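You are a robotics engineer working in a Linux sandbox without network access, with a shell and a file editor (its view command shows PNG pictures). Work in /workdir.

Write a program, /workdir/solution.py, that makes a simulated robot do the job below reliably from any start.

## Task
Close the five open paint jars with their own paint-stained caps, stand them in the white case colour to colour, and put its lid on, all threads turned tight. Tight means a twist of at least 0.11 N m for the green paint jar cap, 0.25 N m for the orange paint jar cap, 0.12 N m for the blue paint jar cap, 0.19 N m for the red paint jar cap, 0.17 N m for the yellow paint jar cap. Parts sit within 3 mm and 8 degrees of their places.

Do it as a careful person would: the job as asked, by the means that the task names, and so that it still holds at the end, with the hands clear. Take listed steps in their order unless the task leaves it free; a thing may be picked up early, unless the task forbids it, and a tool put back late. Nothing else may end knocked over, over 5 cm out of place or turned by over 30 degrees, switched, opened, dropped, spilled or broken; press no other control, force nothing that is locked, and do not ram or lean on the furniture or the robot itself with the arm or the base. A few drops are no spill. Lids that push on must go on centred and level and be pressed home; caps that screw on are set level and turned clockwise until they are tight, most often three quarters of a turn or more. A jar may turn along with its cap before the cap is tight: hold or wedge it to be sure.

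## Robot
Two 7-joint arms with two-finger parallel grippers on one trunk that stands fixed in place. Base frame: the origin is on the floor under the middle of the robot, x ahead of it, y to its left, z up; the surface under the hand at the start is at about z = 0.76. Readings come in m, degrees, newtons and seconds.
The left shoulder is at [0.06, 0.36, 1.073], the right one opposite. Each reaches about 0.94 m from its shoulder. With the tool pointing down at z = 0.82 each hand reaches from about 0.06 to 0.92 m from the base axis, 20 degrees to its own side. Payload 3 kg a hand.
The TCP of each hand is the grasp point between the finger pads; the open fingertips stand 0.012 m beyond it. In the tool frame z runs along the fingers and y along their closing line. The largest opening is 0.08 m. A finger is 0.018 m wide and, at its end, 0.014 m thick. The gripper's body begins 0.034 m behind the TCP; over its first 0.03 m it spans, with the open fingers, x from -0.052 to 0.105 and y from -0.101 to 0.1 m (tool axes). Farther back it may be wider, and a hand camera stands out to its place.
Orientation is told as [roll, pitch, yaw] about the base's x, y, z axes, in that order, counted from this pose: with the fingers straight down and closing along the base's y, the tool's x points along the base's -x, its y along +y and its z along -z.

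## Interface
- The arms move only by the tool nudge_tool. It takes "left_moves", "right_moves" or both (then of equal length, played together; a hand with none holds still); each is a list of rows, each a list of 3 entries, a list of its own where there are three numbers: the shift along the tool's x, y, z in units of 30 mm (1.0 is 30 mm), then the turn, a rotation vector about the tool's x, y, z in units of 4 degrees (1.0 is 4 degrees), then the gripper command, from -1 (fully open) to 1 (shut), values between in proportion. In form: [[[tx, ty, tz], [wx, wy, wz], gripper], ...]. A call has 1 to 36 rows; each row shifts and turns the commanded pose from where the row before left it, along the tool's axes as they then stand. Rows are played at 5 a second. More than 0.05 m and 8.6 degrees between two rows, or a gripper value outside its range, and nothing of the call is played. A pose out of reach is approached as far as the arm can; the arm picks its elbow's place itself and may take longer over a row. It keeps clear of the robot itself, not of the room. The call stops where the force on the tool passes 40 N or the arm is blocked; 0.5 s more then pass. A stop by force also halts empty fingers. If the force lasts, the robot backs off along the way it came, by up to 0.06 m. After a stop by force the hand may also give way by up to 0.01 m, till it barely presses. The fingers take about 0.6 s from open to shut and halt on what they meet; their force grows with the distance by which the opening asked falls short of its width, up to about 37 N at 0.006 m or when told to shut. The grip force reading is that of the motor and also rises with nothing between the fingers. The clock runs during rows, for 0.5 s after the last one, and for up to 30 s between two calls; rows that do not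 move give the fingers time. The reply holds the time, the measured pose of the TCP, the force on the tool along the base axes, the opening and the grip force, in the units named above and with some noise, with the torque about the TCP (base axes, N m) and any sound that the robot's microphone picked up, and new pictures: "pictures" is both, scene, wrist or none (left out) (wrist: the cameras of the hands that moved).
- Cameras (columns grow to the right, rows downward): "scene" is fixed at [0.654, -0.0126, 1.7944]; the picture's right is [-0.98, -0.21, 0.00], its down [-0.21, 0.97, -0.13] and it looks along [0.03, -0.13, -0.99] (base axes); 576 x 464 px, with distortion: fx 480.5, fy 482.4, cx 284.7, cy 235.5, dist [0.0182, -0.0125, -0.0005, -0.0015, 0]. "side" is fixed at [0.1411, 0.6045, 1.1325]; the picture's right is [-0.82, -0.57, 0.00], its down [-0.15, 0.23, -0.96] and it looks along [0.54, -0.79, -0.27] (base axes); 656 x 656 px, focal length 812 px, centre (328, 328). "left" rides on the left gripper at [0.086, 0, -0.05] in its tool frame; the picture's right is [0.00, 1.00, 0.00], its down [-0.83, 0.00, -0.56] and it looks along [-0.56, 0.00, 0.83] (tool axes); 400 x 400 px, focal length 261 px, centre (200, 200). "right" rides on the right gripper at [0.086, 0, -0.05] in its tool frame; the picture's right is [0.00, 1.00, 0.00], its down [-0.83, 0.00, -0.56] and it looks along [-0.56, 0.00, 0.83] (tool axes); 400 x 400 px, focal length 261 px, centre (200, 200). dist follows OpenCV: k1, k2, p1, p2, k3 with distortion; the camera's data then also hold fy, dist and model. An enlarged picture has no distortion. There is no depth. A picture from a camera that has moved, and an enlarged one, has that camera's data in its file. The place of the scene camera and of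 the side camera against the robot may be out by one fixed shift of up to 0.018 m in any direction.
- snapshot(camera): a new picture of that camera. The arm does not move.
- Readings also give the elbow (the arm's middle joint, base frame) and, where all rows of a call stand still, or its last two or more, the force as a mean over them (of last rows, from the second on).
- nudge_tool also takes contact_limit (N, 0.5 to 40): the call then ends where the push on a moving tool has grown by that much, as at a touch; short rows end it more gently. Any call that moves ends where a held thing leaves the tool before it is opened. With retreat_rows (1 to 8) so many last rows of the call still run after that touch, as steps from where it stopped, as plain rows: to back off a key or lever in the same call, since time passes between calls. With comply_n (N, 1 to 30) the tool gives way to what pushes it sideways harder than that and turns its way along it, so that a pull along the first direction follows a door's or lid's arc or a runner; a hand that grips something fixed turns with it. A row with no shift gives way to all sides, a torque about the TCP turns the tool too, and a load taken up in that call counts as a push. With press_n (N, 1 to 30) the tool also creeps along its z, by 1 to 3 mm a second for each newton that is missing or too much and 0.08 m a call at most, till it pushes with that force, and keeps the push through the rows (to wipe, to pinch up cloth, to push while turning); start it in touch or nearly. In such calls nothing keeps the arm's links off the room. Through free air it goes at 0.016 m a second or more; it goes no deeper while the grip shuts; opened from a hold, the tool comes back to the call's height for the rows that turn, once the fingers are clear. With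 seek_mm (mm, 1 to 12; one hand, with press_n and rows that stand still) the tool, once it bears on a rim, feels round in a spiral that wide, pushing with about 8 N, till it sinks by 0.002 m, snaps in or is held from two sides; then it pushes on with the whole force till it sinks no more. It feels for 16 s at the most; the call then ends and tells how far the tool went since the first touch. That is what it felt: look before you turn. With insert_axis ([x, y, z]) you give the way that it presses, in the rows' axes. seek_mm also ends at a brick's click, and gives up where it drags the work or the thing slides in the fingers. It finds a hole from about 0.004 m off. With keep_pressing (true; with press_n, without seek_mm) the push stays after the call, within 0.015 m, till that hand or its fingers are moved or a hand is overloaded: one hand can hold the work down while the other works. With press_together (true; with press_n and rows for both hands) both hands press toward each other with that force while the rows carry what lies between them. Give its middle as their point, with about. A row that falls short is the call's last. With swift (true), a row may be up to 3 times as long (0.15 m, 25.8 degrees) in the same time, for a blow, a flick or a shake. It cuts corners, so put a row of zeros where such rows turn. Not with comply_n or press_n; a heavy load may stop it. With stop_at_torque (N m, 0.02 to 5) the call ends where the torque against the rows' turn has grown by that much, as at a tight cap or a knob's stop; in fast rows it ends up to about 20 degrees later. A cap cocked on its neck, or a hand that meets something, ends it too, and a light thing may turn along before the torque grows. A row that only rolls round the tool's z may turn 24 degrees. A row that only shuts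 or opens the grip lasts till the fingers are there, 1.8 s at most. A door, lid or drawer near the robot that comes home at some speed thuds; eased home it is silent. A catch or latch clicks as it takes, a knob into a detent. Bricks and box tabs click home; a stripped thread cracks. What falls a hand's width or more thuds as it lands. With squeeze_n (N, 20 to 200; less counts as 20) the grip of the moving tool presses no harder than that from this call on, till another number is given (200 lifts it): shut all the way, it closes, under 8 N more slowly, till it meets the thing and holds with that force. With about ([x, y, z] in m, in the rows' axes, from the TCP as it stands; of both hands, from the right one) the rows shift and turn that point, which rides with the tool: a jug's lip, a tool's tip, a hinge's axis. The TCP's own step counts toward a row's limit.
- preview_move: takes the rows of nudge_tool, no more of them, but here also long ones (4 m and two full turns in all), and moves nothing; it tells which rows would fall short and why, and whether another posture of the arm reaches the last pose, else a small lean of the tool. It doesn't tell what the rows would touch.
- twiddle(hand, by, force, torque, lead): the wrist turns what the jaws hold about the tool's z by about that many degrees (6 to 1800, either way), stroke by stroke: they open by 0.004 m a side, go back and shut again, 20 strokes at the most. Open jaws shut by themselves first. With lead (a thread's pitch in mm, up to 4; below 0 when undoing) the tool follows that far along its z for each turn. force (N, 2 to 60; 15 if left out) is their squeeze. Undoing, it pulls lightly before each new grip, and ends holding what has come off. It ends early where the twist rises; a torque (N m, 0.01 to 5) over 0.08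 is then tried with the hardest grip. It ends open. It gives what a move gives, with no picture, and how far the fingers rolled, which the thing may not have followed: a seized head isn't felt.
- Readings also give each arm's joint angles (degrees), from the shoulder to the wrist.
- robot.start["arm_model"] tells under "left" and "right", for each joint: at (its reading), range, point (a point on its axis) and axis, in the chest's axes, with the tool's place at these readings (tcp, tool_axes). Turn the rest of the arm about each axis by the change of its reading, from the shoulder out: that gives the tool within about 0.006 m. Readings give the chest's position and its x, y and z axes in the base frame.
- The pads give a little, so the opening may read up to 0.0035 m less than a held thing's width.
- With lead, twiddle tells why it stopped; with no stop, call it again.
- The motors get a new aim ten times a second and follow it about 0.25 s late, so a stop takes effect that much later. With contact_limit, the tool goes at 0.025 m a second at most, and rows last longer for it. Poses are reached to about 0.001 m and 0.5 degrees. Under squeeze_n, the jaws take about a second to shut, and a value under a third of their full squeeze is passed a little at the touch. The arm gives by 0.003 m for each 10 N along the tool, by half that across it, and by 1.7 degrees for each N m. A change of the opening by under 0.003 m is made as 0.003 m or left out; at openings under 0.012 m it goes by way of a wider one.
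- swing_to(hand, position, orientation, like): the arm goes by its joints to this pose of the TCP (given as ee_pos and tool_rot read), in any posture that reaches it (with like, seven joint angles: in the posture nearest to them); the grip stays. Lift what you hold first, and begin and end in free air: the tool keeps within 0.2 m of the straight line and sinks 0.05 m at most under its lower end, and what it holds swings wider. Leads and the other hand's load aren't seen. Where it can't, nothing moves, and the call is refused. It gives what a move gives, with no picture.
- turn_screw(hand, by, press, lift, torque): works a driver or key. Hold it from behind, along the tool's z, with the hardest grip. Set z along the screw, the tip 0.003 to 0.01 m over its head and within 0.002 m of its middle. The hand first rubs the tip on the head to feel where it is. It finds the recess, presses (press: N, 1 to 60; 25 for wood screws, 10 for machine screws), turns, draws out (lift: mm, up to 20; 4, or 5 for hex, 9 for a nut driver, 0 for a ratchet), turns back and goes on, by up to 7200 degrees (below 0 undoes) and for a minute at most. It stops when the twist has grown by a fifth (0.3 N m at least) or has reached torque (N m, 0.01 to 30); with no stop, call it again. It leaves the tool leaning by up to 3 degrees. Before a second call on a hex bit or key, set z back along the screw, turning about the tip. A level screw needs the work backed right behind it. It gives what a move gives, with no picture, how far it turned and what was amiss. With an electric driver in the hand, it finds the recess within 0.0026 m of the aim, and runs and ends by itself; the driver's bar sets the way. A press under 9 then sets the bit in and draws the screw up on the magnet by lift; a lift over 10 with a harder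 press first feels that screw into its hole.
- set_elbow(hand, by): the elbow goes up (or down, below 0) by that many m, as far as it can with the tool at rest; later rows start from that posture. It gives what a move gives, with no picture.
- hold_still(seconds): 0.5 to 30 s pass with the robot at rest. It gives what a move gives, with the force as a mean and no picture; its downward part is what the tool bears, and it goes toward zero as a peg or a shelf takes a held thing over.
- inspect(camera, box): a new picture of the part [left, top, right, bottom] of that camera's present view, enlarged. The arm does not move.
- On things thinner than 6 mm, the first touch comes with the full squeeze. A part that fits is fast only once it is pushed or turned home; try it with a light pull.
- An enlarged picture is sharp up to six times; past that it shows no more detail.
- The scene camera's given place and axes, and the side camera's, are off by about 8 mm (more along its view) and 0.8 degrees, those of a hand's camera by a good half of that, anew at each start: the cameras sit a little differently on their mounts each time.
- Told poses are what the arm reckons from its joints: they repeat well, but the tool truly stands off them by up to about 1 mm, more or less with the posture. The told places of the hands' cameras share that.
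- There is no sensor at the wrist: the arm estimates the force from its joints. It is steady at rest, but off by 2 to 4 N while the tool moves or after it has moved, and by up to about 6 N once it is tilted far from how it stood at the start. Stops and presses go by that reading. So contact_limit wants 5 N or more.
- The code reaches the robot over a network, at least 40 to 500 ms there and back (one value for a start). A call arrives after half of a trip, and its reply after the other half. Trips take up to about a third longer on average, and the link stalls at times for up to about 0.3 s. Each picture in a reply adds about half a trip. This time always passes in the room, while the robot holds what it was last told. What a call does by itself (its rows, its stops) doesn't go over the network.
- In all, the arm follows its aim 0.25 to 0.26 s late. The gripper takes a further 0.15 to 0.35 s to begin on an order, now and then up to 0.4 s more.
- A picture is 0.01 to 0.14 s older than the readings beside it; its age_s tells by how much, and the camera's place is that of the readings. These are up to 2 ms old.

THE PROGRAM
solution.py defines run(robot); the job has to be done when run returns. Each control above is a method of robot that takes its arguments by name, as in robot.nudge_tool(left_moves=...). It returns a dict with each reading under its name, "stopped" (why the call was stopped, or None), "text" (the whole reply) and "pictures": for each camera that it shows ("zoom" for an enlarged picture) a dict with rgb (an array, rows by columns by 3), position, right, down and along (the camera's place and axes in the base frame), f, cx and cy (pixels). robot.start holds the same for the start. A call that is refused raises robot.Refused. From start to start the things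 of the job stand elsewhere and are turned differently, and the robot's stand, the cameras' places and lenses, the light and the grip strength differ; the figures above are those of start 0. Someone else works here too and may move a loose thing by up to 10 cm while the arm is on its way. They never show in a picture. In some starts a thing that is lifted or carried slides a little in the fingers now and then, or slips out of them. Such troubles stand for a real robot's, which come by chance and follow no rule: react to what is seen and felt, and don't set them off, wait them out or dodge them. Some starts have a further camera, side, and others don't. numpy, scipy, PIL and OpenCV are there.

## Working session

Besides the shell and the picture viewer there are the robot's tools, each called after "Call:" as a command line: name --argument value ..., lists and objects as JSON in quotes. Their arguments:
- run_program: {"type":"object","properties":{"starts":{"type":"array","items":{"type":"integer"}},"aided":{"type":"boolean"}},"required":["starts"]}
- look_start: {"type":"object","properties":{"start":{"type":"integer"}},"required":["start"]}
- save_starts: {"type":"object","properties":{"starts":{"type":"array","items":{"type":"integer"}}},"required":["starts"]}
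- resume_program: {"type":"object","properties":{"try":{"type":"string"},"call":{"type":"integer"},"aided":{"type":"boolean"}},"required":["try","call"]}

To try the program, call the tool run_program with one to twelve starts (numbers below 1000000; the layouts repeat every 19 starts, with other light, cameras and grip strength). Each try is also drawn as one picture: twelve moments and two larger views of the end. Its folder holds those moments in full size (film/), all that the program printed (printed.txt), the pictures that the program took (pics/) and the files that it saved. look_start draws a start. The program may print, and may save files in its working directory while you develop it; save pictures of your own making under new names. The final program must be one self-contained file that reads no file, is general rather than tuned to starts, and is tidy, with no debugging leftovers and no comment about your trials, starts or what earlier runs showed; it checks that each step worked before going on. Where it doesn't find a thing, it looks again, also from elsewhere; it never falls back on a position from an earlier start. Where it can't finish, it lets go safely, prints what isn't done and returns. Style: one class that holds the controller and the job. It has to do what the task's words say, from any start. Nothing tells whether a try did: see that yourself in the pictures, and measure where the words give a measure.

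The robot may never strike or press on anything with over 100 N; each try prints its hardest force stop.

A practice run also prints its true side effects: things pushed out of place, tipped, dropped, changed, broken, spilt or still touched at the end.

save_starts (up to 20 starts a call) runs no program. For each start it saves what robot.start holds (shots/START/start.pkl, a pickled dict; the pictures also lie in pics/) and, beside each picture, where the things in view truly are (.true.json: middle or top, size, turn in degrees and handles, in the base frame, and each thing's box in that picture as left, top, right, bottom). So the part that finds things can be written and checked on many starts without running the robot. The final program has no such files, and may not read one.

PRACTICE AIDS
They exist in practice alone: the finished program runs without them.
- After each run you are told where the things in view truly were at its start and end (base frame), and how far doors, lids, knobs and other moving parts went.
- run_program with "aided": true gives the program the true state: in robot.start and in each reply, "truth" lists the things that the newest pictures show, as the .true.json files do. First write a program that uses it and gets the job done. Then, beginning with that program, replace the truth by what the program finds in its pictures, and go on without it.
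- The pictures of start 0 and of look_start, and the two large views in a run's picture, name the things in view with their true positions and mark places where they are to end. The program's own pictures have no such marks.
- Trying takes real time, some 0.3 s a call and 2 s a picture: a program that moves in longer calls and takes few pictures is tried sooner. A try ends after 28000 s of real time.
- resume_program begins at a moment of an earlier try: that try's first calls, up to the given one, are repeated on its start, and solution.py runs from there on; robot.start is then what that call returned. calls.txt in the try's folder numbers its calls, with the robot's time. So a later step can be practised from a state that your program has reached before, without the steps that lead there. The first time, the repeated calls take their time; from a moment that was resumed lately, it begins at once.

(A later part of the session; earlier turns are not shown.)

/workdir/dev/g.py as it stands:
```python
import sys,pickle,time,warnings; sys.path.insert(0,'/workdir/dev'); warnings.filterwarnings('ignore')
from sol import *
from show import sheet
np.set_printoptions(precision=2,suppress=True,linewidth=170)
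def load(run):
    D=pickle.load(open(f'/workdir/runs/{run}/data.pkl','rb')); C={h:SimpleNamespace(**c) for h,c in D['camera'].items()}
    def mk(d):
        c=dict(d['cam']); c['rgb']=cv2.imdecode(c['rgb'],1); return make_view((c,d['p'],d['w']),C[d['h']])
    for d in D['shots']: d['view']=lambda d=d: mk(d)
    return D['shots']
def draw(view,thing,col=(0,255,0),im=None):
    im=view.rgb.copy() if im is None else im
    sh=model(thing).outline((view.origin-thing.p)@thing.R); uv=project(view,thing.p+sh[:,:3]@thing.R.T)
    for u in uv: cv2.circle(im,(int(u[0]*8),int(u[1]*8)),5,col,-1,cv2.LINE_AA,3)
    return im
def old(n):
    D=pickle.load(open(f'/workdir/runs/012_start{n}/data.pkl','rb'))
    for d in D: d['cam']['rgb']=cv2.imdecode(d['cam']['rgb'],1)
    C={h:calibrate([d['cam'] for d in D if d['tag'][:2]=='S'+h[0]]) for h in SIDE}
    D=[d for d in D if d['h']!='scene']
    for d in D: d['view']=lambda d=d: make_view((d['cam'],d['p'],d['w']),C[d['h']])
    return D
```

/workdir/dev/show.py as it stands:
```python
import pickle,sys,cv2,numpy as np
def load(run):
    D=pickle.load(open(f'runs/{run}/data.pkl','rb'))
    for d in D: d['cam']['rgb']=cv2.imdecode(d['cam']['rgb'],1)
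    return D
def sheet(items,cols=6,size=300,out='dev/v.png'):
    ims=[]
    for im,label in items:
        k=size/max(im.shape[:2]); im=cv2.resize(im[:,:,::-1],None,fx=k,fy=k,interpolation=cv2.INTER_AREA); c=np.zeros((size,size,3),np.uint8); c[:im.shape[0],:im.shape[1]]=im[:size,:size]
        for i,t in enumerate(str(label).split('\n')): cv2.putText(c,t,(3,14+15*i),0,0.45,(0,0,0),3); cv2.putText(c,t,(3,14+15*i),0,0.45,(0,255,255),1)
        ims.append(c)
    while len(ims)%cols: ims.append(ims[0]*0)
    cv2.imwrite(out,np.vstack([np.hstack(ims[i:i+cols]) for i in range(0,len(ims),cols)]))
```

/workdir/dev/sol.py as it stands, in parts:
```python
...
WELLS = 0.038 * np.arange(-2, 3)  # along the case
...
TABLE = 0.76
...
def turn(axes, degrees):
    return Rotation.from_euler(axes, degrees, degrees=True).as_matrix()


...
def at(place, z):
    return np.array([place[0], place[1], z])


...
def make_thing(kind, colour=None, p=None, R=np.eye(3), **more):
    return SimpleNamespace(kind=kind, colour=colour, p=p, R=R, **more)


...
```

Call:
run_program --starts '[62,63,64,65,67,68,70,71,72,73,74,75]' --aided true

```text
start 62: the program ran to its end; ended at 1029 s after 571 calls; force stops 0; side effects: none; picture: runs/022_start62/film.png
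truly, at the start (base frame, m): paint case middle [0.552, -0.063, 0.769], turned -87.0 degrees; red paint jar middle [0.615, -0.036, 0.779], turned -90.0 degrees; orange paint jar middle [0.615, -0.172, 0.779], turned -90.0 degrees; yellow paint jar middle [0.615, 0.032, 0.779], turned -90.0 degrees; green paint jar middle [0.615, 0.1, 0.779], turned -90.0 degrees; blue paint jar middle [0.626, -0.116, 0.779], turned -86.0 degrees; paint case lid middle [0.575, 0.168, 0.782], turned 178.0 degrees; red paint jar cap middle [0.808, -0.302, 0.766], turned -90.0 degrees; orange paint jar cap middle [0.834, -0.252, 0.766], turned -90.0 degrees; yellow paint jar cap middle [0.808, -0.235, 0.766], turned -90.0 degrees; green paint jar cap middle [0.838, -0.283, 0.766], turned -90.0 degrees; blue paint jar cap middle [0.887, -0.257, 0.766], turned -86.0 degrees; sponge middle [0.56, 0.34, 0.776]; glue gun trigger middle [0.651, -0.332, 0.78], slid to -0.0 (shut 0.0, open 0.014); glue gun middle [0.666, -0.316, 0.782], turned 7.0 degrees; glue gun stand middle [0.73, -0.335, 0.79], turned to 0.0 degrees (shut 0.0, open 80.0)
truly, at the end (base frame, m): paint case middle [0.552, -0.062, 0.769], turned -88.0 degrees; red paint jar middle [0.548, 0.014, 0.783], turned 109.0 degrees; orange paint jar middle [0.551, -0.024, 0.783], turned 76.0 degrees; yellow paint jar middle [0.551, -0.061, 0.783], turned 97.0 degrees; green paint jar middle [0.553, -0.1, 0.783], turned 50.0 degrees; blue paint jar middle [0.555, -0.138, 0.783], turned 3.0 degrees; paint case lid middle [0.551, -0.062, 0.788], turned 92.0 degrees; red paint jar cap middle [0.548, 0.014, 0.799], turned 89.0 degrees; orange paint jar cap middle [0.551, -0.024, 0.799], turned -44.0 degrees; yellow paint jar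 cap middle [0.551, -0.061, 0.799], turned 26.0 degrees; green paint jar cap middle [0.553, -0.1, 0.799], turned -43.0 degrees; blue paint jar cap middle [0.555, -0.138, 0.799], turned -82.0 degrees; sponge middle [0.56, 0.34, 0.776]; sanding block middle [0.565, 0.52, 0.775], turned -96.0 degrees; glue gun middle [0.666, -0.316, 0.782], turned 7.0 degrees; glue gun trigger middle [0.651, -0.332, 0.78], slid to -0.0 (shut 0.0, open 0.014)
truly, parts that move: glue gun trigger slides from 0 (shut) to 14 (open) mm: -0 at the start, -0 to -0 on the way, -0 at the end; glue gun stand turns from 0 (shut) to 80 (open) degrees: 0 at the start, 0 to 0 on the way, 0 at the end; rear axle turns from 0 (shut) to 360 (open) degrees: 0 at the start, 0 to 0 on the way, 0 at the end; steel box lid turns from 0 (shut) to 105 (open) degrees: -0 at the start, -0 to -0 on the way, -0 at the end
Done: the jars are closed tight, in the case and under the lid.

start 63: the program ran to its end; ended at 1300 s after 763 calls; force stops 0; side effects: none; picture: runs/022_start63/film.png
truly, at the start (base frame, m): paint case middle [0.503, -0.165, 0.769], turned -70.0 degrees; red paint jar middle [0.615, -0.136, 0.779], turned -90.0 degrees; orange paint jar middle [0.615, -0.272, 0.779], turned -90.0 degrees; yellow paint jar middle [0.615, -0.068, 0.779], turned -90.0 degrees; green paint jar middle [0.615, 0.0, 0.779], turned -90.0 degrees; blue paint jar middle [0.615, -0.204, 0.779], turned -90.0 degrees; paint case lid middle [0.551, 0.06, 0.782], turned -87.0 degrees; red paint jar cap middle [0.808, -0.402, 0.766], turned -90.0 degrees; orange paint jar cap middle [0.834, -0.352, 0.766], turned -90.0 degrees; yellow paint jar cap middle [0.808, -0.335, 0.766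], turned -90.0 degrees; green paint jar cap middle [0.838, -0.383, 0.766], turned -90.0 degrees; blue paint jar cap middle [0.865, -0.364, 0.766], turned -90.0 degrees; sponge middle [0.56, 0.24, 0.776]; wooden plaque middle [0.68, 0.245, 0.766], turned -86.0 degrees; mixing cup middle [0.81, 0.19, 0.776], turned -90.0 degrees; mixing cup middle [0.805, 0.265, 0.776], turned -90.0 degrees
truly, at the end (base frame, m): paint case middle [0.501, -0.168, 0.769], turned -70.0 degrees; red paint jar middle [0.474, -0.096, 0.783], turned 86.0 degrees; orange paint jar middle [0.488, -0.131, 0.783], turned 92.0 degrees; yellow paint jar middle [0.501, -0.168, 0.783], turned 76.0 degrees; green paint jar middle [0.514, -0.203, 0.783], turned 132.0 degrees; blue paint jar middle [0.526, -0.24, 0.783], turned 79.0 degrees; paint case lid middle [0.551, 0.059, 0.782], turned -86.0 degrees; red paint jar cap middle [0.474, -0.096, 0.799], turned -60.0 degrees; orange paint jar cap middle [0.488, -0.131, 0.799], turned -8.0 degrees; yellow paint jar cap middle [0.501, -0.168, 0.799], turned -46.0 degrees; green paint jar cap middle [0.514, -0.203, 0.799], turned -4.0 degrees; blue paint jar cap middle [0.526, -0.24, 0.799], turned -15.0 degrees; sanding block middle [0.565, 0.42, 0.775], turned -96.0 degrees; sponge middle [0.56, 0.24, 0.776]; glue gun trigger middle [0.651, -0.432, 0.78], slid to -0.0 (shut 0.0, open 0.014); glue gun middle [0.666, -0.416, 0.782], turned 7.0 degrees
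truly, parts that move: glue gun trigger slides from 0 (shut) to 14 (open) mm: -0 at the start, -0 to -0 on the way, -0 at the end; glue gun stand turns from 0 (shut) to 80 (open) degrees: 0 at the start, 0 to 0 on the way, 0 at the end; steel box lid turns from 0 (shut) to 105 (open) degrees: -0 at the start, -0 to -0 on the way, -0 at the end
986 s: the lid did not go onto the case
1079 s: the lid did not go onto the case
1174 s: the lid did not go onto the case
1268 s: the lid did not go onto the case
Not done: the lid is not on.

start 64: the program ran to its end; ended at 969 s after 555 calls; force stops 0; side effects: none; picture: runs/022_start64/film.png
truly, at the start (base frame, m): paint case middle [0.465, -0.12, 0.769], turned -76.0 degrees; red paint jar middle [0.565, -0.086, 0.779], turned -90.0 degrees; orange paint jar middle [0.565, -0.222, 0.779], turned -90.0 degrees; yellow paint jar middle [0.565, -0.018, 0.779], turned -90.0 degrees; green paint jar middle [0.565, 0.05, 0.779], turned -90.0 degrees; blue paint jar middle [0.565, -0.154, 0.779], turned -90.0 degrees; paint case lid middle [0.473, 0.115, 0.782], turned -92.0 degrees; red paint jar cap middle [0.758, -0.352, 0.766], turned -90.0 degrees; orange paint jar cap middle [0.784, -0.302, 0.766], turned -90.0 degrees; yellow paint jar cap middle [0.758, -0.285, 0.766], turned -90.0 degrees; green paint jar cap middle [0.788, -0.333, 0.766], turned -90.0 degrees; blue paint jar cap middle [0.815, -0.314, 0.766], turned -90.0 degrees; glue gun trigger middle [0.601, -0.382, 0.78], slid to -0.0 (shut 0.0, open 0.014); glue gun middle [0.617, -0.366, 0.782], turned 7.0 degrees; mixing cup middle [0.76, 0.24, 0.776], turned -90.0 degrees; glue gun stand middle [0.68, -0.385, 0.79],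 turned to 0.0 degrees (shut 0.0, open 80.0)
truly, at the end (base frame, m): paint case middle [0.465, -0.119, 0.769], turned -75.0 degrees; red paint jar middle [0.446, -0.046, 0.783], turned 58.0 degrees; orange paint jar middle [0.455, -0.083, 0.783], turned 85.0 degrees; yellow paint jar middle [0.465, -0.118, 0.783], turned 54.0 degrees; green paint jar middle [0.475, -0.155, 0.783], turned 65.0 degrees; blue paint jar middle [0.484, -0.192, 0.783], turned 60.0 degrees; paint case lid middle [0.465, -0.12, 0.788], turned -75.0 degrees; red paint jar cap middle [0.446, -0.046, 0.799], turned -82.0 degrees; orange paint jar cap middle [0.455, -0.083, 0.799], turned -9.0 degrees; yellow paint jar cap middle [0.465, -0.118, 0.799], turned -77.0 degrees; green paint jar cap middle [0.475, -0.155, 0.799], turned -65.0 degrees; blue paint jar cap middle [0.484, -0.192, 0.799], turned -110.0 degrees; sponge middle [0.51, 0.29, 0.776]; sanding block middle [0.515, 0.47, 0.775], turned -96.0 degrees; glue gun middle [0.617, -0.366, 0.782], turned 7.0 degrees; glue gun trigger middle [0.601, -0.382, 0.78], slid to -0.0 (shut 0.0, open 0.014)
truly, parts that move: glue gun trigger slides from 0 (shut) to 14 (open) mm: -0 at the start, -0 to -0 on the way, -0 at the end; glue gun stand turns from 0 (shut) to 80 (open) degrees: 0 at the start, 0 to 0 on the way, 0 at the end; steel box lid turns from 0 (shut) to 105 (open) degrees: -0 at the start, -0 to -0 on the way, -0 at the end; rear axle turns from 0 (shut) to 360 (open) degrees: 0 at the start, 0 to 0 on the way, 0 at the end
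Done: the jars are closed tight, in the case and under the lid.

start 65: the program ran to its end; ended at 1018 s after 619 calls; force stops 0; side effects: none; picture: runs/022_start65/film.png
truly, at the start (base frame, m): paint case middle [0.482, -0.094, 0.769], turned 77.0 degrees; red paint jar middle [0.565, -0.036, 0.779], turned -90.0 degrees; orange paint jar middle [0.565, -0.172, 0.779], turned -90.0 degrees; yellow paint jar middle [0.565, 0.032, 0.779], turned -90.0 degrees; green paint jar middle [0.565, 0.1, 0.779], turned -90.0 degrees; blue paint jar middle [0.566, -0.121, 0.779], turned -84.0 degrees; paint case lid middle [0.457, 0.16, 0.782], turned -77.0 degrees; red paint jar cap middle [0.758, -0.302, 0.766], turned -90.0 degrees; orange paint jar cap middle [0.784, -0.252, 0.766], turned -90.0 degrees; yellow paint jar cap middle [0.758, -0.235, 0.766], turned -90.0 degrees; green paint jar cap middle [0.788, -0.283, 0.766], turned -90.0 degrees; blue paint jar cap middle [0.83, -0.256, 0.766], turned -84.0 degrees; glue gun middle [0.616, -0.316, 0.782], turned 7.0 degrees; glue gun trigger middle [0.601, -0.332, 0.78], slid to -0.0 (shut 0.0, open 0.014); glue gun stand middle [0.68, -0.335, 0.79], turned to 0.0 degrees (shut 0.0, open 80.0); sponge middle [0.51, 0.34, 0.776]
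truly, at the end (base frame, m): paint case middle [0.482, -0.094, 0.769], turned 77.0 degrees; red paint jar middle [0.465, -0.168, 0.783], turned 1.0 degrees; orange paint jar middle [0.474, -0.13, 0.783], turned 33.0 degrees; yellow paint jar middle [0.483, -0.094, 0.783], turned 40.0 degrees; green paint jar middle [0.491, -0.057, 0.783], turned 7.0 degrees; blue paint jar middle [0.5, -0.021, 0.783], turned 48.0 degrees; paint case lid middle [0.482, -0.095, 0.788], turned -103.0 degrees; red paint jar cap middle [0.465, -0.168, 0.799], turned -27.0 degrees; orange paint jar cap middle [0.474, -0.13, 0.799], turned -108.0 degrees; yellow paint jar cap middle [0.483, -0.094, 0.799], turned -32.0 degrees; green paint jar cap middle [0.491, -0.057, 0.799], turned -111.0 degrees; blue paint jar cap middle [0.5, -0.021, 0.799], turned -47.0 degrees; sponge middle [0.51, 0.34, 0.776]; glue gun middle [0.616, -0.316, 0.782], turned 7.0 degrees; glue gun trigger middle [0.601, -0.332, 0.78], slid to -0.0 (shut 0.0, open 0.014); sanding block middle [0.515, 0.52, 0.775], turned -96.0 degrees
truly, parts that move: glue gun trigger slides from 0 (shut) to 14 (open) mm: -0 at the start, -0 to -0 on the way, -0 at the end; glue gun stand turns from 0 (shut) to 80 (open) degrees: 0 at the start, 0 to 0 on the way, 0 at the end; rear axle turns from 0 (shut) to 360 (open) degrees: 0 at the start, 0 to 0 on the way, 0 at the end; steel box lid turns from 0 (shut) to 105 (open) degrees: -0 at the start, -0 to -0 on the way, -0 at the end
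Done: the jars are closed tight, in the case and under the lid.

start 67: the program ran to its end; ended at 1176 s after 586 calls; force stops 1, the hardest at 40 N; side effects: none; picture: runs/022_start67/film.png
truly, at the start (base frame, m): paint case middle [0.471, -0.098, 0.769], turned -101.0 degrees; red paint jar middle [0.565, -0.036, 0.779], turned -90.0 degrees; orange paint jar middle [0.565, -0.172, 0.779], turned -90.0 degrees; yellow paint jar middle [0.565, 0.032, 0.779], turned -90.0 degrees; green paint jar middle [0.565, 0.1, 0.779], turned -90.0 degrees; blue paint jar middle [0.565, -0.104, 0.779], turned -90.0 degrees; paint case lid middle [0.491, 0.162, 0.782], turned -80.0 degrees; red paint jar cap middle [0.758, -0.302, 0.766], turned -90.0 degrees; orange paint jar cap middle [0.784, -0.252, 0.766], turned -90.0 degrees; yellow paint jar cap middle [0.758, -0.235, 0.766], turned -90.0 degrees; green paint jar cap middle [0.788, -0.283, 0.766], turned -90.0 degrees; blue paint jar cap middle [0.815, -0.264, 0.766], turned -90.0 degrees; sponge middle [0.51, 0.34, 0.776]; glue gun trigger middle [0.601, -0.332, 0.78], slid to -0.0 (shut 0.0, open 0.014); glue gun middle [0.617, -0.316, 0.782], turned 7.0 degrees; glue gun stand middle [0.68, -0.335, 0.79], turned to 0.0 degrees (shut 0.0, open 80.0)
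truly, at the end (base frame, m): paint case middle [0.472, -0.096, 0.769], turned -101.0 degrees; red paint jar middle [0.487, -0.021, 0.783], turned 28.0 degrees; orange paint jar middle [0.481, -0.059, 0.783], turned 61.0 degrees; yellow paint jar middle [0.473, -0.096, 0.783], turned 38.0 degrees; green paint jar middle [0.464, -0.134, 0.783], turned 91.0 degrees; blue paint jar middle [0.458, -0.17, 0.783], turned 30.0 degrees; paint case lid middle [0.472, -0.096, 0.788], turned -102.0 degrees; red paint jar cap middle [0.487, -0.021, 0.799], turned -108.0 degrees; orange paint jar cap middle [0.481, -0.059, 0.799], turned -29.0 degrees; yellow paint jar cap middle [0.473, -0.096, 0.799], turned -75.0 degrees; green paint jar cap middle [0.464, -0.134, 0.799], turned -47.0 degrees; blue paint jar cap middle [0.458, -0.17, 0.799], turned -135.0 degrees; sponge middle [0.51, 0.34, 0.776]; glue gun middle [0.617, -0.316, 0.782], turned 7.0 degrees; glue gun trigger middle [0.601, -0.332, 0.78], slid to -0.0 (shut 0.0, open 0.014); sanding block middle [0.515, 0.52, 0.775], turned -96.0 degrees
truly, parts that move: glue gun trigger slides from 0 (shut) to 14 (open) mm: -0 at the start, -0 to -0 on the way, -0 at the end; glue gun stand turns from 0 (shut) to 80 (open) degrees: 0 at the start, 0 to 0 on the way, 0 at the end; rear axle turns from 0 (shut) to 360 (open) degrees: 0 at the start, 0 to 0 on the way, 0 at the end; steel box lid turns from 0 (shut) to 105 (open) degrees: -0 at the start, -0 to -0 on the way, -0 at the end
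Done: the jars are closed tight, in the case and under the lid.

start 68: the program ran to its end; ended at 981 s after 564 calls; force stops 0; side effects: none; picture: runs/022_start68/film.png
truly, at the start (base frame, m): paint case middle [0.457, -0.131, 0.769], turned -85.0 degrees; red paint jar middle [0.565, -0.086, 0.779], turned -90.0 degrees; orange paint jar middle [0.565, -0.222, 0.779], turned -90.0 degrees; yellow paint jar middle [0.565, -0.018, 0.779], turned -90.0 degrees; green paint jar middle [0.565, 0.05, 0.779], turned -90.0 degrees; blue paint jar middle [0.565, -0.154, 0.779], turned -90.0 degrees; paint case lid middle [0.47, 0.112, 0.782], turned -104.0 degrees; red paint jar cap middle [0.758, -0.352, 0.766], turned -90.0 degrees; orange paint jar cap middle [0.784, -0.302, 0.766], turned -90.0 degrees; yellow paint jar cap middle [0.758, -0.285, 0.766], turned -90.0 degrees; green paint jar cap middle [0.788, -0.333, 0.766], turned -90.0 degrees; blue paint jar cap middle [0.815, -0.314, 0.766], turned -90.0 degrees; mixing cup middle [0.76, 0.24, 0.776], turned -90.0 degrees; wooden plaque middle [0.63, 0.295, 0.766], turned -86.0 degrees; glue gun trigger middle [0.601, -0.382, 0.78], slid to -0.0 (shut 0.0, open 0.014); glue gun middle [0.617, -0.366, 0.782], turned 7.0 degrees
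truly, at the end (base frame, m): paint case middle [0.457, -0.131, 0.769], turned -85.0 degrees; red paint jar middle [0.451, -0.055, 0.783], turned 49.0 degrees; orange paint jar middle [0.454, -0.092, 0.783], turned 61.0 degrees; yellow paint jar middle [0.457, -0.131, 0.783], turned 38.0 degrees; green paint jar middle [0.461, -0.169, 0.783], turned 36.0 degrees; blue paint jar middle [0.463, -0.207, 0.783], turned 47.0 degrees; paint case lid middle [0.457, -0.131, 0.788], turned -85.0 degrees; red paint jar cap middle [0.451, -0.055, 0.799], turned -91.0 degrees; orange paint jar cap middle [0.454, -0.092, 0.799], turned -30.0 degrees; yellow paint jar cap middle [0.457, -0.131, 0.799], turned -60.0 degrees; green paint jar cap middle [0.461, -0.169, 0.799], turned -120.0 degrees; blue paint jar cap middle [0.463, -0.207, 0.799], turned -123.0 degrees; sponge middle [0.51, 0.29, 0.776]; sanding block middle [0.515, 0.47, 0.775], turned -96.0 degrees; glue gun middle [0.617, -0.366, 0.782], turned 7.0 degrees; glue gun trigger middle [0.601, -0.382, 0.78], slid to -0.0 (shut 0.0, open 0.014)
truly, parts that move: glue gun trigger slides from 0 (shut) to 14 (open) mm: -0 at the start, -0 to -0 on the way, -0 at the end; glue gun stand turns from 0 (shut) to 80 (open) degrees: 0 at the start, 0 to 0 on the way, 0 at the end; steel box lid turns from 0 (shut) to 105 (open) degrees: -0 at the start, -0 to -0 on the way, -0 at the end; rear axle turns from 0 (shut) to 360 (open) degrees: 0 at the start, 0 to 0 on the way, 0 at the end
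Done: the jars are closed tight, in the case and under the lid.

start 70: the program ran to its end; ended at 965 s after 569 calls; force stops 0; side effects: none; picture: runs/022_start70/film.png
truly, at the start (base frame, m): paint case middle [0.459, -0.055, 0.769], turned -99.0 degrees; red paint jar middle [0.565, 0.014, 0.779], turned -90.0 degrees; orange paint jar middle [0.565, -0.122, 0.779], turned -90.0 degrees; yellow paint jar middle [0.565, 0.082, 0.779], turned -90.0 degrees; green paint jar middle [0.565, 0.15, 0.779], turned -90.0 degrees; blue paint jar middle [0.578, -0.047, 0.779], turned -89.0 degrees; paint case lid middle [0.461, 0.217, 0.782], turned -85.0 degrees; red paint jar cap middle [0.758, -0.252, 0.766], turned -90.0 degrees; orange paint jar cap middle [0.784, -0.202, 0.766], turned -90.0 degrees; yellow paint jar cap middle [0.758, -0.185, 0.766], turned -90.0 degrees; green paint jar cap middle [0.788, -0.233, 0.766], turned -90.0 degrees; blue paint jar cap middle [0.83, -0.203, 0.766], turned -89.0 degrees; sponge middle [0.51, 0.39, 0.776]; glue gun trigger middle [0.601, -0.282, 0.78], slid to -0.0 (shut 0.0, open 0.014); glue gun middle [0.616, -0.266, 0.782], turned 7.0 degrees; glue gun stand middle [0.68, -0.285, 0.79], turned to 0.0 degrees (shut 0.0, open 80.0)
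truly, at the end (base frame, m): paint case middle [0.459, -0.055, 0.769], turned -99.0 degrees; red paint jar middle [0.472, 0.02, 0.783], turned 41.0 degrees; orange paint jar middle [0.465, -0.018, 0.783], turned -54.0 degrees; yellow paint jar middle [0.459, -0.055, 0.783], turned 25.0 degrees; green paint jar middle [0.454, -0.093, 0.783], turned 19.0 degrees; blue paint jar middle [0.447, -0.13, 0.783], turned 29.0 degrees; paint case lid middle [0.46, -0.056, 0.788], turned -99.0 degrees; red paint jar cap middle [0.472, 0.02, 0.799], turned -88.0 degrees; orange paint jar cap middle [0.465, -0.018, 0.799], turned -164.0 degrees; yellow paint jar cap middle [0.459, -0.055, 0.799], turned -43.0 degrees; green paint jar cap middle [0.454, -0.093, 0.799], turned -103.0 degrees; blue paint jar cap middle [0.447, -0.13, 0.799], turned -134.0 degrees; sponge middle [0.51, 0.39, 0.776]; glue gun middle [0.616, -0.266, 0.782], turned 7.0 degrees; rear axle middle [0.558, -0.477, 0.772], turned to 0.0 degrees (shut 0.0, open 360.0); glue gun trigger middle [0.601, -0.282, 0.78], slid to -0.0 (shut 0.0, open 0.014)
truly, parts that move: glue gun trigger slides from 0 (shut) to 14 (open) mm: -0 at the start, -0 to -0 on the way, -0 at the end; glue gun stand turns from 0 (shut) to 80 (open) degrees: 0 at the start, 0 to 0 on the way, 0 at the end; rear axle turns from 0 (shut) to 360 (open) degrees: 0 at the start, 0 to 0 on the way, 0 at the end; steel box lid turns from 0 (shut) to 105 (open) degrees: -0 at the start, -0 to -0 on the way, -0 at the end
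Done: the jars are closed tight, in the case and under the lid.

start 71: the program ran to its end; ended at 994 s after 569 calls; force stops 0; side effects: none; picture: runs/022_start71/film.png
truly, at the start (base frame, m): paint case middle [0.529, -0.092, 0.769], turned -94.0 degrees; red paint jar middle [0.615, -0.086, 0.779], turned -90.0 degrees; orange paint jar middle [0.615, -0.222, 0.779], turned -90.0 degrees; yellow paint jar middle [0.615, -0.018, 0.779], turned -90.0 degrees; green paint jar middle [0.615, 0.05, 0.779], turned -90.0 degrees; blue paint jar middle [0.638, -0.147, 0.779], turned -89.0 degrees; paint case lid middle [0.599, 0.165, 0.782], turned 176.0 degrees; red paint jar cap middle [0.808, -0.352, 0.766], turned -90.0 degrees; orange paint jar cap middle [0.834, -0.302, 0.766], turned -90.0 degrees; yellow paint jar cap middle [0.808, -0.285, 0.766], turned -90.0 degrees; green paint jar cap middle [0.838, -0.333, 0.766], turned -90.0 degrees; blue paint jar cap middle [0.89, -0.304, 0.766], turned -89.0 degrees; sponge middle [0.56, 0.29, 0.776]; glue gun trigger middle [0.651, -0.382, 0.78], slid to -0.0 (shut 0.0, open 0.014); glue gun middle [0.666, -0.366, 0.782], turned 7.0 degrees; glue gun stand middle [0.73, -0.385, 0.79], turned to 0.0 degrees (shut 0.0, open 80.0)
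truly, at the end (base frame, m): paint case middle [0.53, -0.09, 0.769], turned -94.0 degrees; red paint jar middle [0.535, -0.013, 0.783], turned 45.0 degrees; orange paint jar middle [0.532, -0.051, 0.783], turned 79.0 degrees; yellow paint jar middle [0.53, -0.089, 0.783], turned 30.0 degrees; green paint jar middle [0.527, -0.127, 0.783], turned 47.0 degrees; blue paint jar middle [0.525, -0.166, 0.783], turned 62.0 degrees; paint case lid middle [0.53, -0.089, 0.788], turned 86.0 degrees; red paint jar cap middle [0.535, -0.013, 0.799], turned -99.0 degrees; orange paint jar cap middle [0.532, -0.051, 0.799], turned -46.0 degrees; yellow paint jar cap middle [0.53, -0.089, 0.799], turned -47.0 degrees; green paint jar cap middle [0.527, -0.127, 0.799], turned -66.0 degrees; blue paint jar cap middle [0.525, -0.166, 0.799], turned -20.0 degrees; sponge middle [0.56, 0.29, 0.776]; sanding block middle [0.565, 0.47, 0.775], turned -96.0 degrees; glue gun middle [0.666, -0.366, 0.782], turned 7.0 degrees; glue gun trigger middle [0.651, -0.382, 0.78], slid to -0.0 (shut 0.0, open 0.014)
truly, parts that move: glue gun trigger slides from 0 (shut) to 14 (open) mm: -0 at the start, -0 to -0 on the way, -0 at the end; glue gun stand turns from 0 (shut) to 80 (open) degrees: 0 at the start, 0 to 0 on the way, 0 at the end; steel box lid turns from 0 (shut) to 105 (open) degrees: -0 at the start, -0 to -0 on the way, -0 at the end; rear axle turns from 0 (shut) to 360 (open) degrees: 0 at the start, 0 to 0 on the way, 0 at the end
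Done: the jars are closed tight, in the case and under the lid.

start 72: the program ran to its end; ended at 1196 s after 577 calls; force stops 0; side effects: none; picture: runs/022_start72/film.png
truly, at the start (base frame, m): paint case middle [0.462, -0.072, 0.769], turned -118.0 degrees; red paint jar middle [0.565, -0.036, 0.779], turned -90.0 degrees; orange paint jar middle [0.565, -0.172, 0.779], turned -90.0 degrees; yellow paint jar middle [0.565, 0.032, 0.779], turned -90.0 degrees; green paint jar middle [0.565, 0.1, 0.779], turned -90.0 degrees; blue paint jar middle [0.565, -0.104, 0.779], turned -90.0 degrees; paint case lid middle [0.56, 0.195, 0.782], turned -179.0 degrees; red paint jar cap middle [0.758, -0.302, 0.766], turned -90.0 degrees; orange paint jar cap middle [0.784, -0.252, 0.766], turned -90.0 degrees; yellow paint jar cap middle [0.758, -0.235, 0.766], turned -90.0 degrees; green paint jar cap middle [0.788, -0.283, 0.766], turned -90.0 degrees; blue paint jar cap middle [0.815, -0.264, 0.766], turned -90.0 degrees; glue gun trigger middle [0.601, -0.332, 0.78], slid to -0.0 (shut 0.0, open 0.014); glue gun middle [0.616, -0.316, 0.782], turned 7.0 degrees; glue gun stand middle [0.68, -0.335, 0.79], turned to 0.0 degrees (shut 0.0, open 80.0); toy wheel middle [0.684, -0.138, 0.763], turned -90.0 degrees
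truly, at the end (base frame, m): paint case middle [0.463, -0.071, 0.769], turned -118.0 degrees; red paint jar middle [0.498, -0.003, 0.783], turned 16.0 degrees; orange paint jar middle [0.481, -0.037, 0.783], turned 45.0 degrees; yellow paint jar middle [0.463, -0.07, 0.783], turned 40.0 degrees; green paint jar middle [0.444, -0.105, 0.783], turned 16.0 degrees; blue paint jar middle [0.428, -0.138, 0.783], turned 12.0 degrees; paint case lid middle [0.463, -0.072, 0.788], turned -118.0 degrees; red paint jar cap middle [0.498, -0.003, 0.799], turned -112.0 degrees; orange paint jar cap middle [0.481, -0.037, 0.799], turned -43.0 degrees; yellow paint jar cap middle [0.463, -0.07, 0.799], turned -72.0 degrees; green paint jar cap middle [0.444, -0.105, 0.799], turned -121.0 degrees; blue paint jar cap middle [0.428, -0.138, 0.799], turned -151.0 degrees; sponge middle [0.51, 0.34, 0.776]; glue gun middle [0.616, -0.316, 0.782], turned 7.0 degrees; glue gun trigger middle [0.601, -0.332, 0.78], slid to -0.0 (shut 0.0, open 0.014); sanding block middle [0.515, 0.52, 0.775], turned -96.0 degrees
truly, parts that move: glue gun trigger slides from 0 (shut) to 14 (open) mm: -0 at the start, -0 to -0 on the way, -0 at the end; glue gun stand turns from 0 (shut) to 80 (open) degrees: 0 at the start, 0 to 0 on the way, 0 at the end; rear axle turns from 0 (shut) to 360 (open) degrees: 0 at the start, 0 to 0 on the way, 0 at the end; steel box lid turns from 0 (shut) to 105 (open) degrees: -0 at the start, -0 to -0 on the way, -0 at the end
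Done: the jars are closed tight, in the case and under the lid.

start 73: the program ran to its end; ended at 1151 s after 583 calls; force stops 0; side effects: none; picture: runs/022_start73/film.png
truly, at the start (base frame, m): paint case middle [0.508, -0.031, 0.769], turned -105.0 degrees; red paint jar middle [0.615, 0.014, 0.779], turned -90.0 degrees; orange paint jar middle [0.615, -0.122, 0.779], turned -90.0 degrees; yellow paint jar middle [0.615, 0.082, 0.779], turned -90.0 degrees; green paint jar middle [0.615, 0.15, 0.779], turned -90.0 degrees; blue paint jar middle [0.615, -0.054, 0.779], turned -90.0 degrees; paint case lid middle [0.622, 0.256, 0.782], turned -180.0 degrees; red paint jar cap middle [0.808, -0.252, 0.766], turned -90.0 degrees; orange paint jar cap middle [0.834, -0.202, 0.766], turned -90.0 degrees; yellow paint jar cap middle [0.808, -0.185, 0.766], turned -90.0 degrees; green paint jar cap middle [0.838, -0.233, 0.766], turned -90.0 degrees; blue paint jar cap middle [0.865, -0.214, 0.766], turned -90.0 degrees; glue gun trigger middle [0.651, -0.282, 0.78], slid to -0.0 (shut 0.0, open 0.014); glue gun middle [0.666, -0.266, 0.782], turned 7.0 degrees; glue gun stand middle [0.73, -0.285, 0.79], turned to 0.0 degrees (shut 0.0, open 80.0); sponge middle [0.56, 0.39, 0.776]
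truly, at the end (base frame, m): paint case middle [0.509, -0.03, 0.769], turned -105.0 degrees; red paint jar middle [0.529, 0.044, 0.783], turned 37.0 degrees; orange paint jar middle [0.52, 0.007, 0.783], turned 37.0 degrees; yellow paint jar middle [0.51, -0.029, 0.783], turned 32.0 degrees; green paint jar middle [0.499, -0.067, 0.783], turned 16.0 degrees; blue paint jar middle [0.49, -0.104, 0.783], turned 23.0 degrees; paint case lid middle [0.51, -0.03, 0.788], turned -105.0 degrees; red paint jar cap middle [0.529, 0.044, 0.799], turned 11.0 degrees; orange paint jar cap middle [0.52, 0.007, 0.799], turned 131.0 degrees; yellow paint jar cap middle [0.51, -0.029, 0.799], turned -80.0 degrees; green paint jar cap middle [0.499, -0.067, 0.799], turned -110.0 degrees; blue paint jar cap middle [0.49, -0.104, 0.799], turned -49.0 degrees; sponge middle [0.56, 0.39, 0.776]; rear axle middle [0.608, -0.477, 0.772], turned to 0.0 degrees (shut 0.0, open 360.0); glue gun middle [0.666, -0.266, 0.782], turned 7.0 degrees; glue gun trigger middle [0.651, -0.282, 0.78], slid to -0.0 (shut 0.0, open 0.014)
truly, parts that move: glue gun trigger slides from 0 (shut) to 14 (open) mm: -0 at the start, -0 to -0 on the way, -0 at the end; glue gun stand turns from 0 (shut) to 80 (open) degrees: 0 at the start, 0 to 0 on the way, 0 at the end; rear axle turns from 0 (shut) to 360 (open) degrees: 0 at the start, 0 to 0 on the way, 0 at the end; steel box lid turns from 0 (shut) to 105 (open) degrees: -0 at the start, -0 to -0 on the way, -0 at the end
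Done: the jars are closed tight, in the case and under the lid.

start 74: the program ran to its end; ended at 993 s after 555 calls; force stops 0; side effects: none; picture: runs/022_start74/film.png
truly, at the start (base frame, m): paint case middle [0.519, -0.122, 0.769], turned -107.0 degrees; red paint jar middle [0.615, -0.086, 0.779], turned -90.0 degrees; orange paint jar middle [0.615, -0.222, 0.779], turned -90.0 degrees; yellow paint jar middle [0.615, -0.018, 0.779], turned -90.0 degrees; green paint jar middle [0.615, 0.05, 0.779], turned -90.0 degrees; blue paint jar middle [0.615, -0.154, 0.779], turned -90.0 degrees; paint case lid middle [0.525, 0.161, 0.782], turned -176.0 degrees; red paint jar cap middle [0.808, -0.352, 0.766], turned -90.0 degrees; orange paint jar cap middle [0.834, -0.302, 0.766], turned -90.0 degrees; yellow paint jar cap middle [0.808, -0.285, 0.766], turned -90.0 degrees; green paint jar cap middle [0.838, -0.333, 0.766], turned -90.0 degrees; blue paint jar cap middle [0.865, -0.314, 0.766], turned -90.0 degrees; glue gun middle [0.666, -0.366, 0.782], turned 7.0 degrees; glue gun trigger middle [0.651, -0.382, 0.78], slid to -0.0 (shut 0.0, open 0.014); glue gun stand middle [0.73, -0.385, 0.79], turned to 0.0 degrees (shut 0.0, open 80.0); clay saucer middle [0.751, -0.406, 0.767], turned -90.0 degrees
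truly, at the end (base frame, m): paint case middle [0.52, -0.123, 0.769], turned -107.0 degrees; red paint jar middle [0.542, -0.051, 0.783], turned 26.0 degrees; orange paint jar middle [0.532, -0.086, 0.783], turned 55.0 degrees; yellow paint jar middle [0.521, -0.122, 0.783], turned 47.0 degrees; green paint jar middle [0.509, -0.159, 0.783], turned 32.0 degrees; blue paint jar middle [0.498, -0.196, 0.783], turned 36.0 degrees; paint case lid middle [0.52, -0.123, 0.788], turned -108.0 degrees; red paint jar cap middle [0.542, -0.051, 0.799], turned -112.0 degrees; orange paint jar cap middle [0.532, -0.086, 0.799], turned 140.0 degrees; yellow paint jar cap middle [0.521, -0.122, 0.799], turned -71.0 degrees; green paint jar cap middle [0.509, -0.159, 0.799], turned 9.0 degrees; blue paint jar cap middle [0.498, -0.196, 0.799], turned -52.0 degrees; sponge middle [0.56, 0.29, 0.776]; sanding block middle [0.565, 0.47, 0.775], turned -96.0 degrees; glue gun middle [0.666, -0.366, 0.782], turned 7.0 degrees; glue gun trigger middle [0.651, -0.382, 0.78], slid to -0.0 (shut 0.0, open 0.014)
truly, parts that move: glue gun trigger slides from 0 (shut) to 14 (open) mm: -0 at the start, -0 to -0 on the way, -0 at the end; glue gun stand turns from 0 (shut) to 80 (open) degrees: 0 at the start, 0 to 0 on the way, 0 at the end; steel box lid turns from 0 (shut) to 105 (open) degrees: -0 at the start, -0 to -0 on the way, -0 at the end; rear axle turns from 0 (shut) to 360 (open) degrees: 0 at the start, 0 to 0 on the way, 0 at the end
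Done: the jars are closed tight, in the case and under the lid.

start 75: the program ran to its end; ended at 1033 s after 629 calls; force stops 0; side effects: none; picture: runs/022_start75/film.png
truly, at the start (base frame, m): paint case middle [0.561, -0.115, 0.769], turned -86.0 degrees; red paint jar middle [0.665, -0.086, 0.779], turned -90.0 degrees; orange paint jar middle [0.665, -0.222, 0.779], turned -90.0 degrees; yellow paint jar middle [0.665, -0.018, 0.779], turned -90.0 degrees; green paint jar middle [0.665, 0.05, 0.779], turned -90.0 degrees; blue paint jar middle [0.669, -0.163, 0.779], turned -86.0 degrees; paint case lid middle [0.563, 0.117, 0.782], turned 72.0 degrees; red paint jar cap middle [0.858, -0.352, 0.766], turned -90.0 degrees; orange paint jar cap middle [0.884, -0.302, 0.766], turned -90.0 degrees; yellow paint jar cap middle [0.858, -0.285, 0.766], turned -90.0 degrees; green paint jar cap middle [0.888, -0.333, 0.766], turned -90.0 degrees; blue paint jar cap middle [0.931, -0.302, 0.766], turned -86.0 degrees; sponge middle [0.61, 0.29, 0.776]; wooden plaque middle [0.73, 0.295, 0.766], turned -86.0 degrees; glue gun trigger middle [0.701, -0.382, 0.78], slid to -0.0 (shut 0.0, open 0.014); glue gun middle [0.716, -0.366, 0.782], turned 7.0 degrees
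truly, at the end (base frame, m): paint case middle [0.564, -0.112, 0.769], turned -87.0 degrees; red paint jar middle [0.559, -0.036, 0.783], turned 44.0 degrees; orange paint jar middle [0.562, -0.074, 0.783], turned 75.0 degrees; yellow paint jar middle [0.564, -0.111, 0.783], turned 45.0 degrees; green paint jar middle [0.567, -0.15, 0.783], turned 58.0 degrees; blue paint jar middle [0.569, -0.187, 0.783], turned 71.0 degrees; paint case lid middle [0.564, -0.112, 0.788], turned 93.0 degrees; red paint jar cap middle [0.559, -0.036, 0.799], turned 8.0 degrees; orange paint jar cap middle [0.562, -0.074, 0.799], turned -32.0 degrees; yellow paint jar cap middle [0.564, -0.111, 0.799], turned -32.0 degrees; green paint jar cap middle [0.567, -0.15, 0.799], turned 22.0 degrees; blue paint jar cap middle [0.569, -0.187, 0.799], turned -1.0 degrees; sponge middle [0.61, 0.29, 0.776]; sanding block middle [0.615, 0.47, 0.775], turned -96.0 degrees; glue gun middle [0.716, -0.366, 0.782], turned 7.0 degrees; glue gun trigger middle [0.701, -0.382, 0.78], slid to -0.0 (shut 0.0, open 0.014)
truly, parts that move: glue gun trigger slides from 0 (shut) to 14 (open) mm: -0 at the start, -0 to -0 on the way, -0 at the end; glue gun stand turns from 0 (shut) to 80 (open) degrees: 0 at the start, 0 to 0 on the way, 0 at the end; steel box lid turns from 0 (shut) to 105 (open) degrees: -0 at the start, -0 to -0 on the way, -0 at the end; rear axle turns from 0 (shut) to 360 (open) degrees: 0 at the start, 0 to 0 on the way, 0 at the end
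886 s: the blue closed jar has slid in the fingers
Done: the jars are closed tight, in the case and under the lid.
```

```bash
cd /workdir/runs; grep -n "MISHAP\|STOP\|REFUSED\|SOUND" 022_start*/log.txt | cut -c1-170; echo; sed -n '/PUT_LID_ON/,$p' 022_start63/log.txt | cut -c1-130 | head -60; for s in 62 64 65 67 68 70 71 72 73 74 75; do echo $s $(grep "feel lower<put_lid" 022_start$s/log.txt | awk '{print $6}'); done
```

```text
022_start63/log.txt:257: 986.1 MISHAP 570 the lid did not go onto the case ['put_lid_on']
022_start63/log.txt:281:1079.3 MISHAP 629 the lid did not go onto the case ['put_lid_on']
022_start63/log.txt:305:1173.8 MISHAP 689 the lid did not go onto the case ['put_lid_on']
022_start63/log.txt:329:1268.4 MISHAP 748 the lid did not go onto the case ['put_lid_on']
022_start64/log.txt:34: 114.6 REFUSED swing_to try_swing<swing<swing_upright<turn_over<close_jar<close_jars it found no way there; nothing moved
022_start67/log.txt:177: 847.3 STOP 426 feel<feel<lower<set_down<turn_over<close_jar<close_jars stopped in row 9 (left hand): the force on the tool passed its limit at 40
022_start75/log.txt:233: 885.5 MISHAP 528 the blue closed jar has slid in the fingers ['stow', 'check_load', 'check_load']

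 918.6 PUT_LID_ON call 525
 928.9   fit measure_box moved [1.3 0.1 0. ] turn [ 0.   0.  -0.4] sup 0.53
 934.6   fit measure_box moved [-0.5 -0.1  0. ] turn [0.  0.  0.4] sup 0.44
 938.1   fit measure_box moved [-0.7 -0.1  0. ] turn [ 0.   0.  -0.1] sup 0.50
 943.5   fit measure_box moved [2.9 0.3 0. ] turn [0.  0.  0.1] sup 0.71
 947.8   feel put_lid_on left short 1.3 [0.5499 0.0665 0.7957] False
 949.9   clasp left 0.054 0.0534 18.4
 957.2   feel lower<put_lid_on left short 12.1 [ 0.5031 -0.1652  0.8081] True
 959.4   feel lower<put_lid_on left short 12.3 [ 0.5025 -0.1631  0.8083] True
 961.9   feel lower<put_lid_on left short 12.4 [ 0.5032 -0.1654  0.8084] True
 964.1   feel lower<put_lid_on left short 12.1 [ 0.5048 -0.1644  0.8081] True
 966.5   feel lower<put_lid_on left short 12.0 [ 0.5012 -0.1646  0.808 ] True
 968.8   feel lower<put_lid_on left short 12.0 [ 0.5038 -0.1641  0.808 ] True
 972.1   feel lower<put_lid_on left short 11.9 [ 0.5022 -0.1656  0.8079] True
 974.7   feel lower<put_lid_on left short 11.9 [ 0.5033 -0.1625  0.8079] True
 976.9   feel lower<put_lid_on left short 12.0 [ 0.505  -0.1637  0.808 ] True
 979.2   feel lower<put_lid_on left short 11.9 [ 0.5044 -0.1654  0.8079] True
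 981.6   feel lower<put_lid_on left short 11.8 [ 0.5022 -0.1667  0.8078] True
 983.9   feel lower<put_lid_on left short 11.8 [ 0.5013 -0.1652  0.8078] True
 986.1   feel lower<put_lid_on left short 11.7 [ 0.5014 -0.1627  0.8077] True
 986.1 MISHAP 570 the lid did not go onto the case ['put_lid_on']
 992.5   feel lower<set_down<clear_h left short 5.2 [0.5497 0.0665 0.7952] True
 998.5 SEARCH call 576  case [ 0.5029 -0.1642] ['case']
1005.5 SEARCH call 579  lid [0.5498 0.0663] ['lid']
1015.7 PUT_LID_ON call 584
1022.0   fit measure_box moved [0.9 0.1 0. ] turn [ 0.   0.  -0.2] sup 0.54
1027.7   fit measure_box moved [-1.  -1.1  0. ] turn [0.  0.  0.6] sup 0.45
1032.0   fit measure_box moved [-0.1 -0.2  0. ] turn [ 0.  0. -0.] sup 0.48
1037.4   fit measure_box moved [-4.3 -0.1  0. ] turn [ 0.  0. -0.] sup 0.78
1041.7   feel put_lid_on left short 0.4 [0.55   0.0659 0.7969] False
1043.8   clasp left 0.054 0.0531 18.1
1051.4   feel lower<put_lid_on left short 17.1 [ 0.5017 -0.1653  0.8131] True
1054.0   feel lower<put_lid_on left short 13.1 [ 0.5018 -0.1642  0.8091] True
1056.3   feel lower<put_lid_on left short 12.8 [ 0.5037 -0.1661  0.8088] True
1058.5   feel lower<put_lid_on left short 12.9 [ 0.5032 -0.1653  0.8089] True
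1060.8   feel lower<put_lid_on left short 12.8 [ 0.5013 -0.1649  0.8088] True
1063.1   feel lower<put_lid_on left short 13.0 [ 0.5036 -0.1645  0.809 ] True
1065.4   feel lower<put_lid_on left short 12.8 [ 0.502  -0.1656  0.8088] True
1067.6   feel lower<put_lid_on left short 12.3 [ 0.5023 -0.1627  0.8083] True
1070.0   feel lower<put_lid_on left short 12.8 [ 0.5045 -0.1643  0.8088] True
1072.4   feel lower<put_lid_on left short 12.9 [ 0.5042 -0.1671  0.8089] True
1074.6   feel lower<put_lid_on left short 12.8 [ 0.5013 -0.1666  0.8088] True
1077.0   feel lower<put_lid_on left short 12.8 [ 0.5013 -0.1665  0.8088] True
1079.3   feel lower<put_lid_on left short 12.3 [ 0.501  -0.1634  0.8083] True
1079.3 MISHAP 629 the lid did not go onto the case ['put_lid_on']
1085.7   feel lower<set_down<clear_h left short 6.5 [0.5504 0.0655 0.7965] True
1092.4 SEARCH call 636  case [ 0.5025 -0.1651] ['case']
1101.1 SEARCH call 640  lid [0.5499 0.0655] ['lid']
1111.2 PUT_LID_ON call 645
1117.7   fit measure_box moved [0.8 0.2 0. ] turn [ 0.   0.  -0.1] sup 0.54
1123.4   fit measure_box moved [ 0.4 -1.2  0. ] turn [0.  0.  0.4] sup 0.45
1126.9   fit measure_box moved [-0.5 -0.4  0. ] turn [0.  0.  0.1] sup 0.51
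1133.0   fit measure_box moved [-3.9 -0.5  0. ] turn [0. 0. 0.] sup 0.76
1137.3   feel put_lid_on left short 0.9 [0.5515 0.0648 0.7967] False
1139.1   clasp left 0.054 0.0531 18.4
1146.1   feel lower<put_lid_on left short 13.1 [ 0.502  -0.1653  0.8091] True
1148.4   feel lower<put_lid_on left short 13.1 [ 0.5018 -0.1642  0.8091] True
1150.7   feel lower<put_lid_on left short 13.0 [ 0.5023 -0.1665  0.809 ] True
1153.2   feel lower<put_lid_on left short 12.8 [ 0.5031 -0.1655  0.8088] True
1155.5   feel lower<put_lid_on left short 12.8 [ 0.5008 -0.1655  0.8088] True
62 6.3
64 7.1
65 6.6
67 6.6
68 7.5
70 6.3
71 7.3
72 7.3
73 8.0
74 7.8
75 19.3 19.0 17.9 7.1
```

```bash
cd /workdir/dev && cat > u14.py <<'E'
from g import *
D=load('022_start63')
S=[d for d in D if 'measure_box' in d['tag']]
ims=[]
for d in S[:8]:
    v=d['view'](); T=d['T']
    lid=T['paint case lid']; case=T['paint case']
    im=v.rgb.copy()
    im=draw(v,make_thing('lid',None,at(lid['centre'],TABLE),turn('z',lid['yaw'])),im=im)
    im=draw(v,make_thing('case',None,at(case['centre'],TABLE),turn('z',case['yaw']),filled={x:'red' for x in WELLS}),(255,0,0),im=im)
    print(d['t'],lid['centre'],lid['yaw'],case['centre'],case['yaw'],case['size'],lid['size'])
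    ims.append(im)
sheet(ims,4,400,'v.png')
E
python u14.py; ls ../runs/022_start63/film
```

```text
928.9 [0.55, 0.06, 0.782] -87.0 [0.503, -0.165, 0.769] -70.0 [0.204, 0.053, 0.018] [0.204, 0.053, 0.044]
928.9 [0.55, 0.06, 0.782] -87.0 [0.503, -0.165, 0.769] -70.0 [0.204, 0.053, 0.018] [0.204, 0.053, 0.044]
928.9 [0.55, 0.06, 0.782] -87.0 [0.503, -0.165, 0.769] -70.0 [0.204, 0.053, 0.018] [0.204, 0.053, 0.044]
934.6 [0.55, 0.06, 0.782] -87.0 [0.503, -0.165, 0.769] -70.0 [0.204, 0.053, 0.018] [0.204, 0.053, 0.044]
938.1 [0.55, 0.06, 0.782] -87.0 [0.503, -0.165, 0.769] -70.0 [0.204, 0.053, 0.018] [0.204, 0.053, 0.044]
938.1 [0.55, 0.06, 0.782] -87.0 [0.503, -0.165, 0.769] -70.0 [0.204, 0.053, 0.018] [0.204, 0.053, 0.044]
938.1 [0.55, 0.06, 0.782] -87.0 [0.503, -0.165, 0.769] -70.0 [0.204, 0.053, 0.018] [0.204, 0.053, 0.044]
943.5 [0.55, 0.06, 0.782] -87.0 [0.503, -0.165, 0.769] -70.0 [0.204, 0.053, 0.018] [0.204, 0.053, 0.044]
00_0s.png
01_41s.png
02_95s.png
03_137s.png
04_197s.png
05_320s.png
06_443s.png
07_677s.png
08_794s.png
09_935s.png
10_1151s.png
11_1300s.pngTraceback (most recent call last):
  File "/workdir/dev/u14.py", line 13, in <module>
    sheet(ims,4,400,'v.png')
    ~~~~~^^^^^^^^^^^^^^^^^^^
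  File "/workdir/dev/show.py", line 8, in sheet
    for im,label in items:
        ^^^^^^^^
ValueError: too many values to unpack (expected 2)
```

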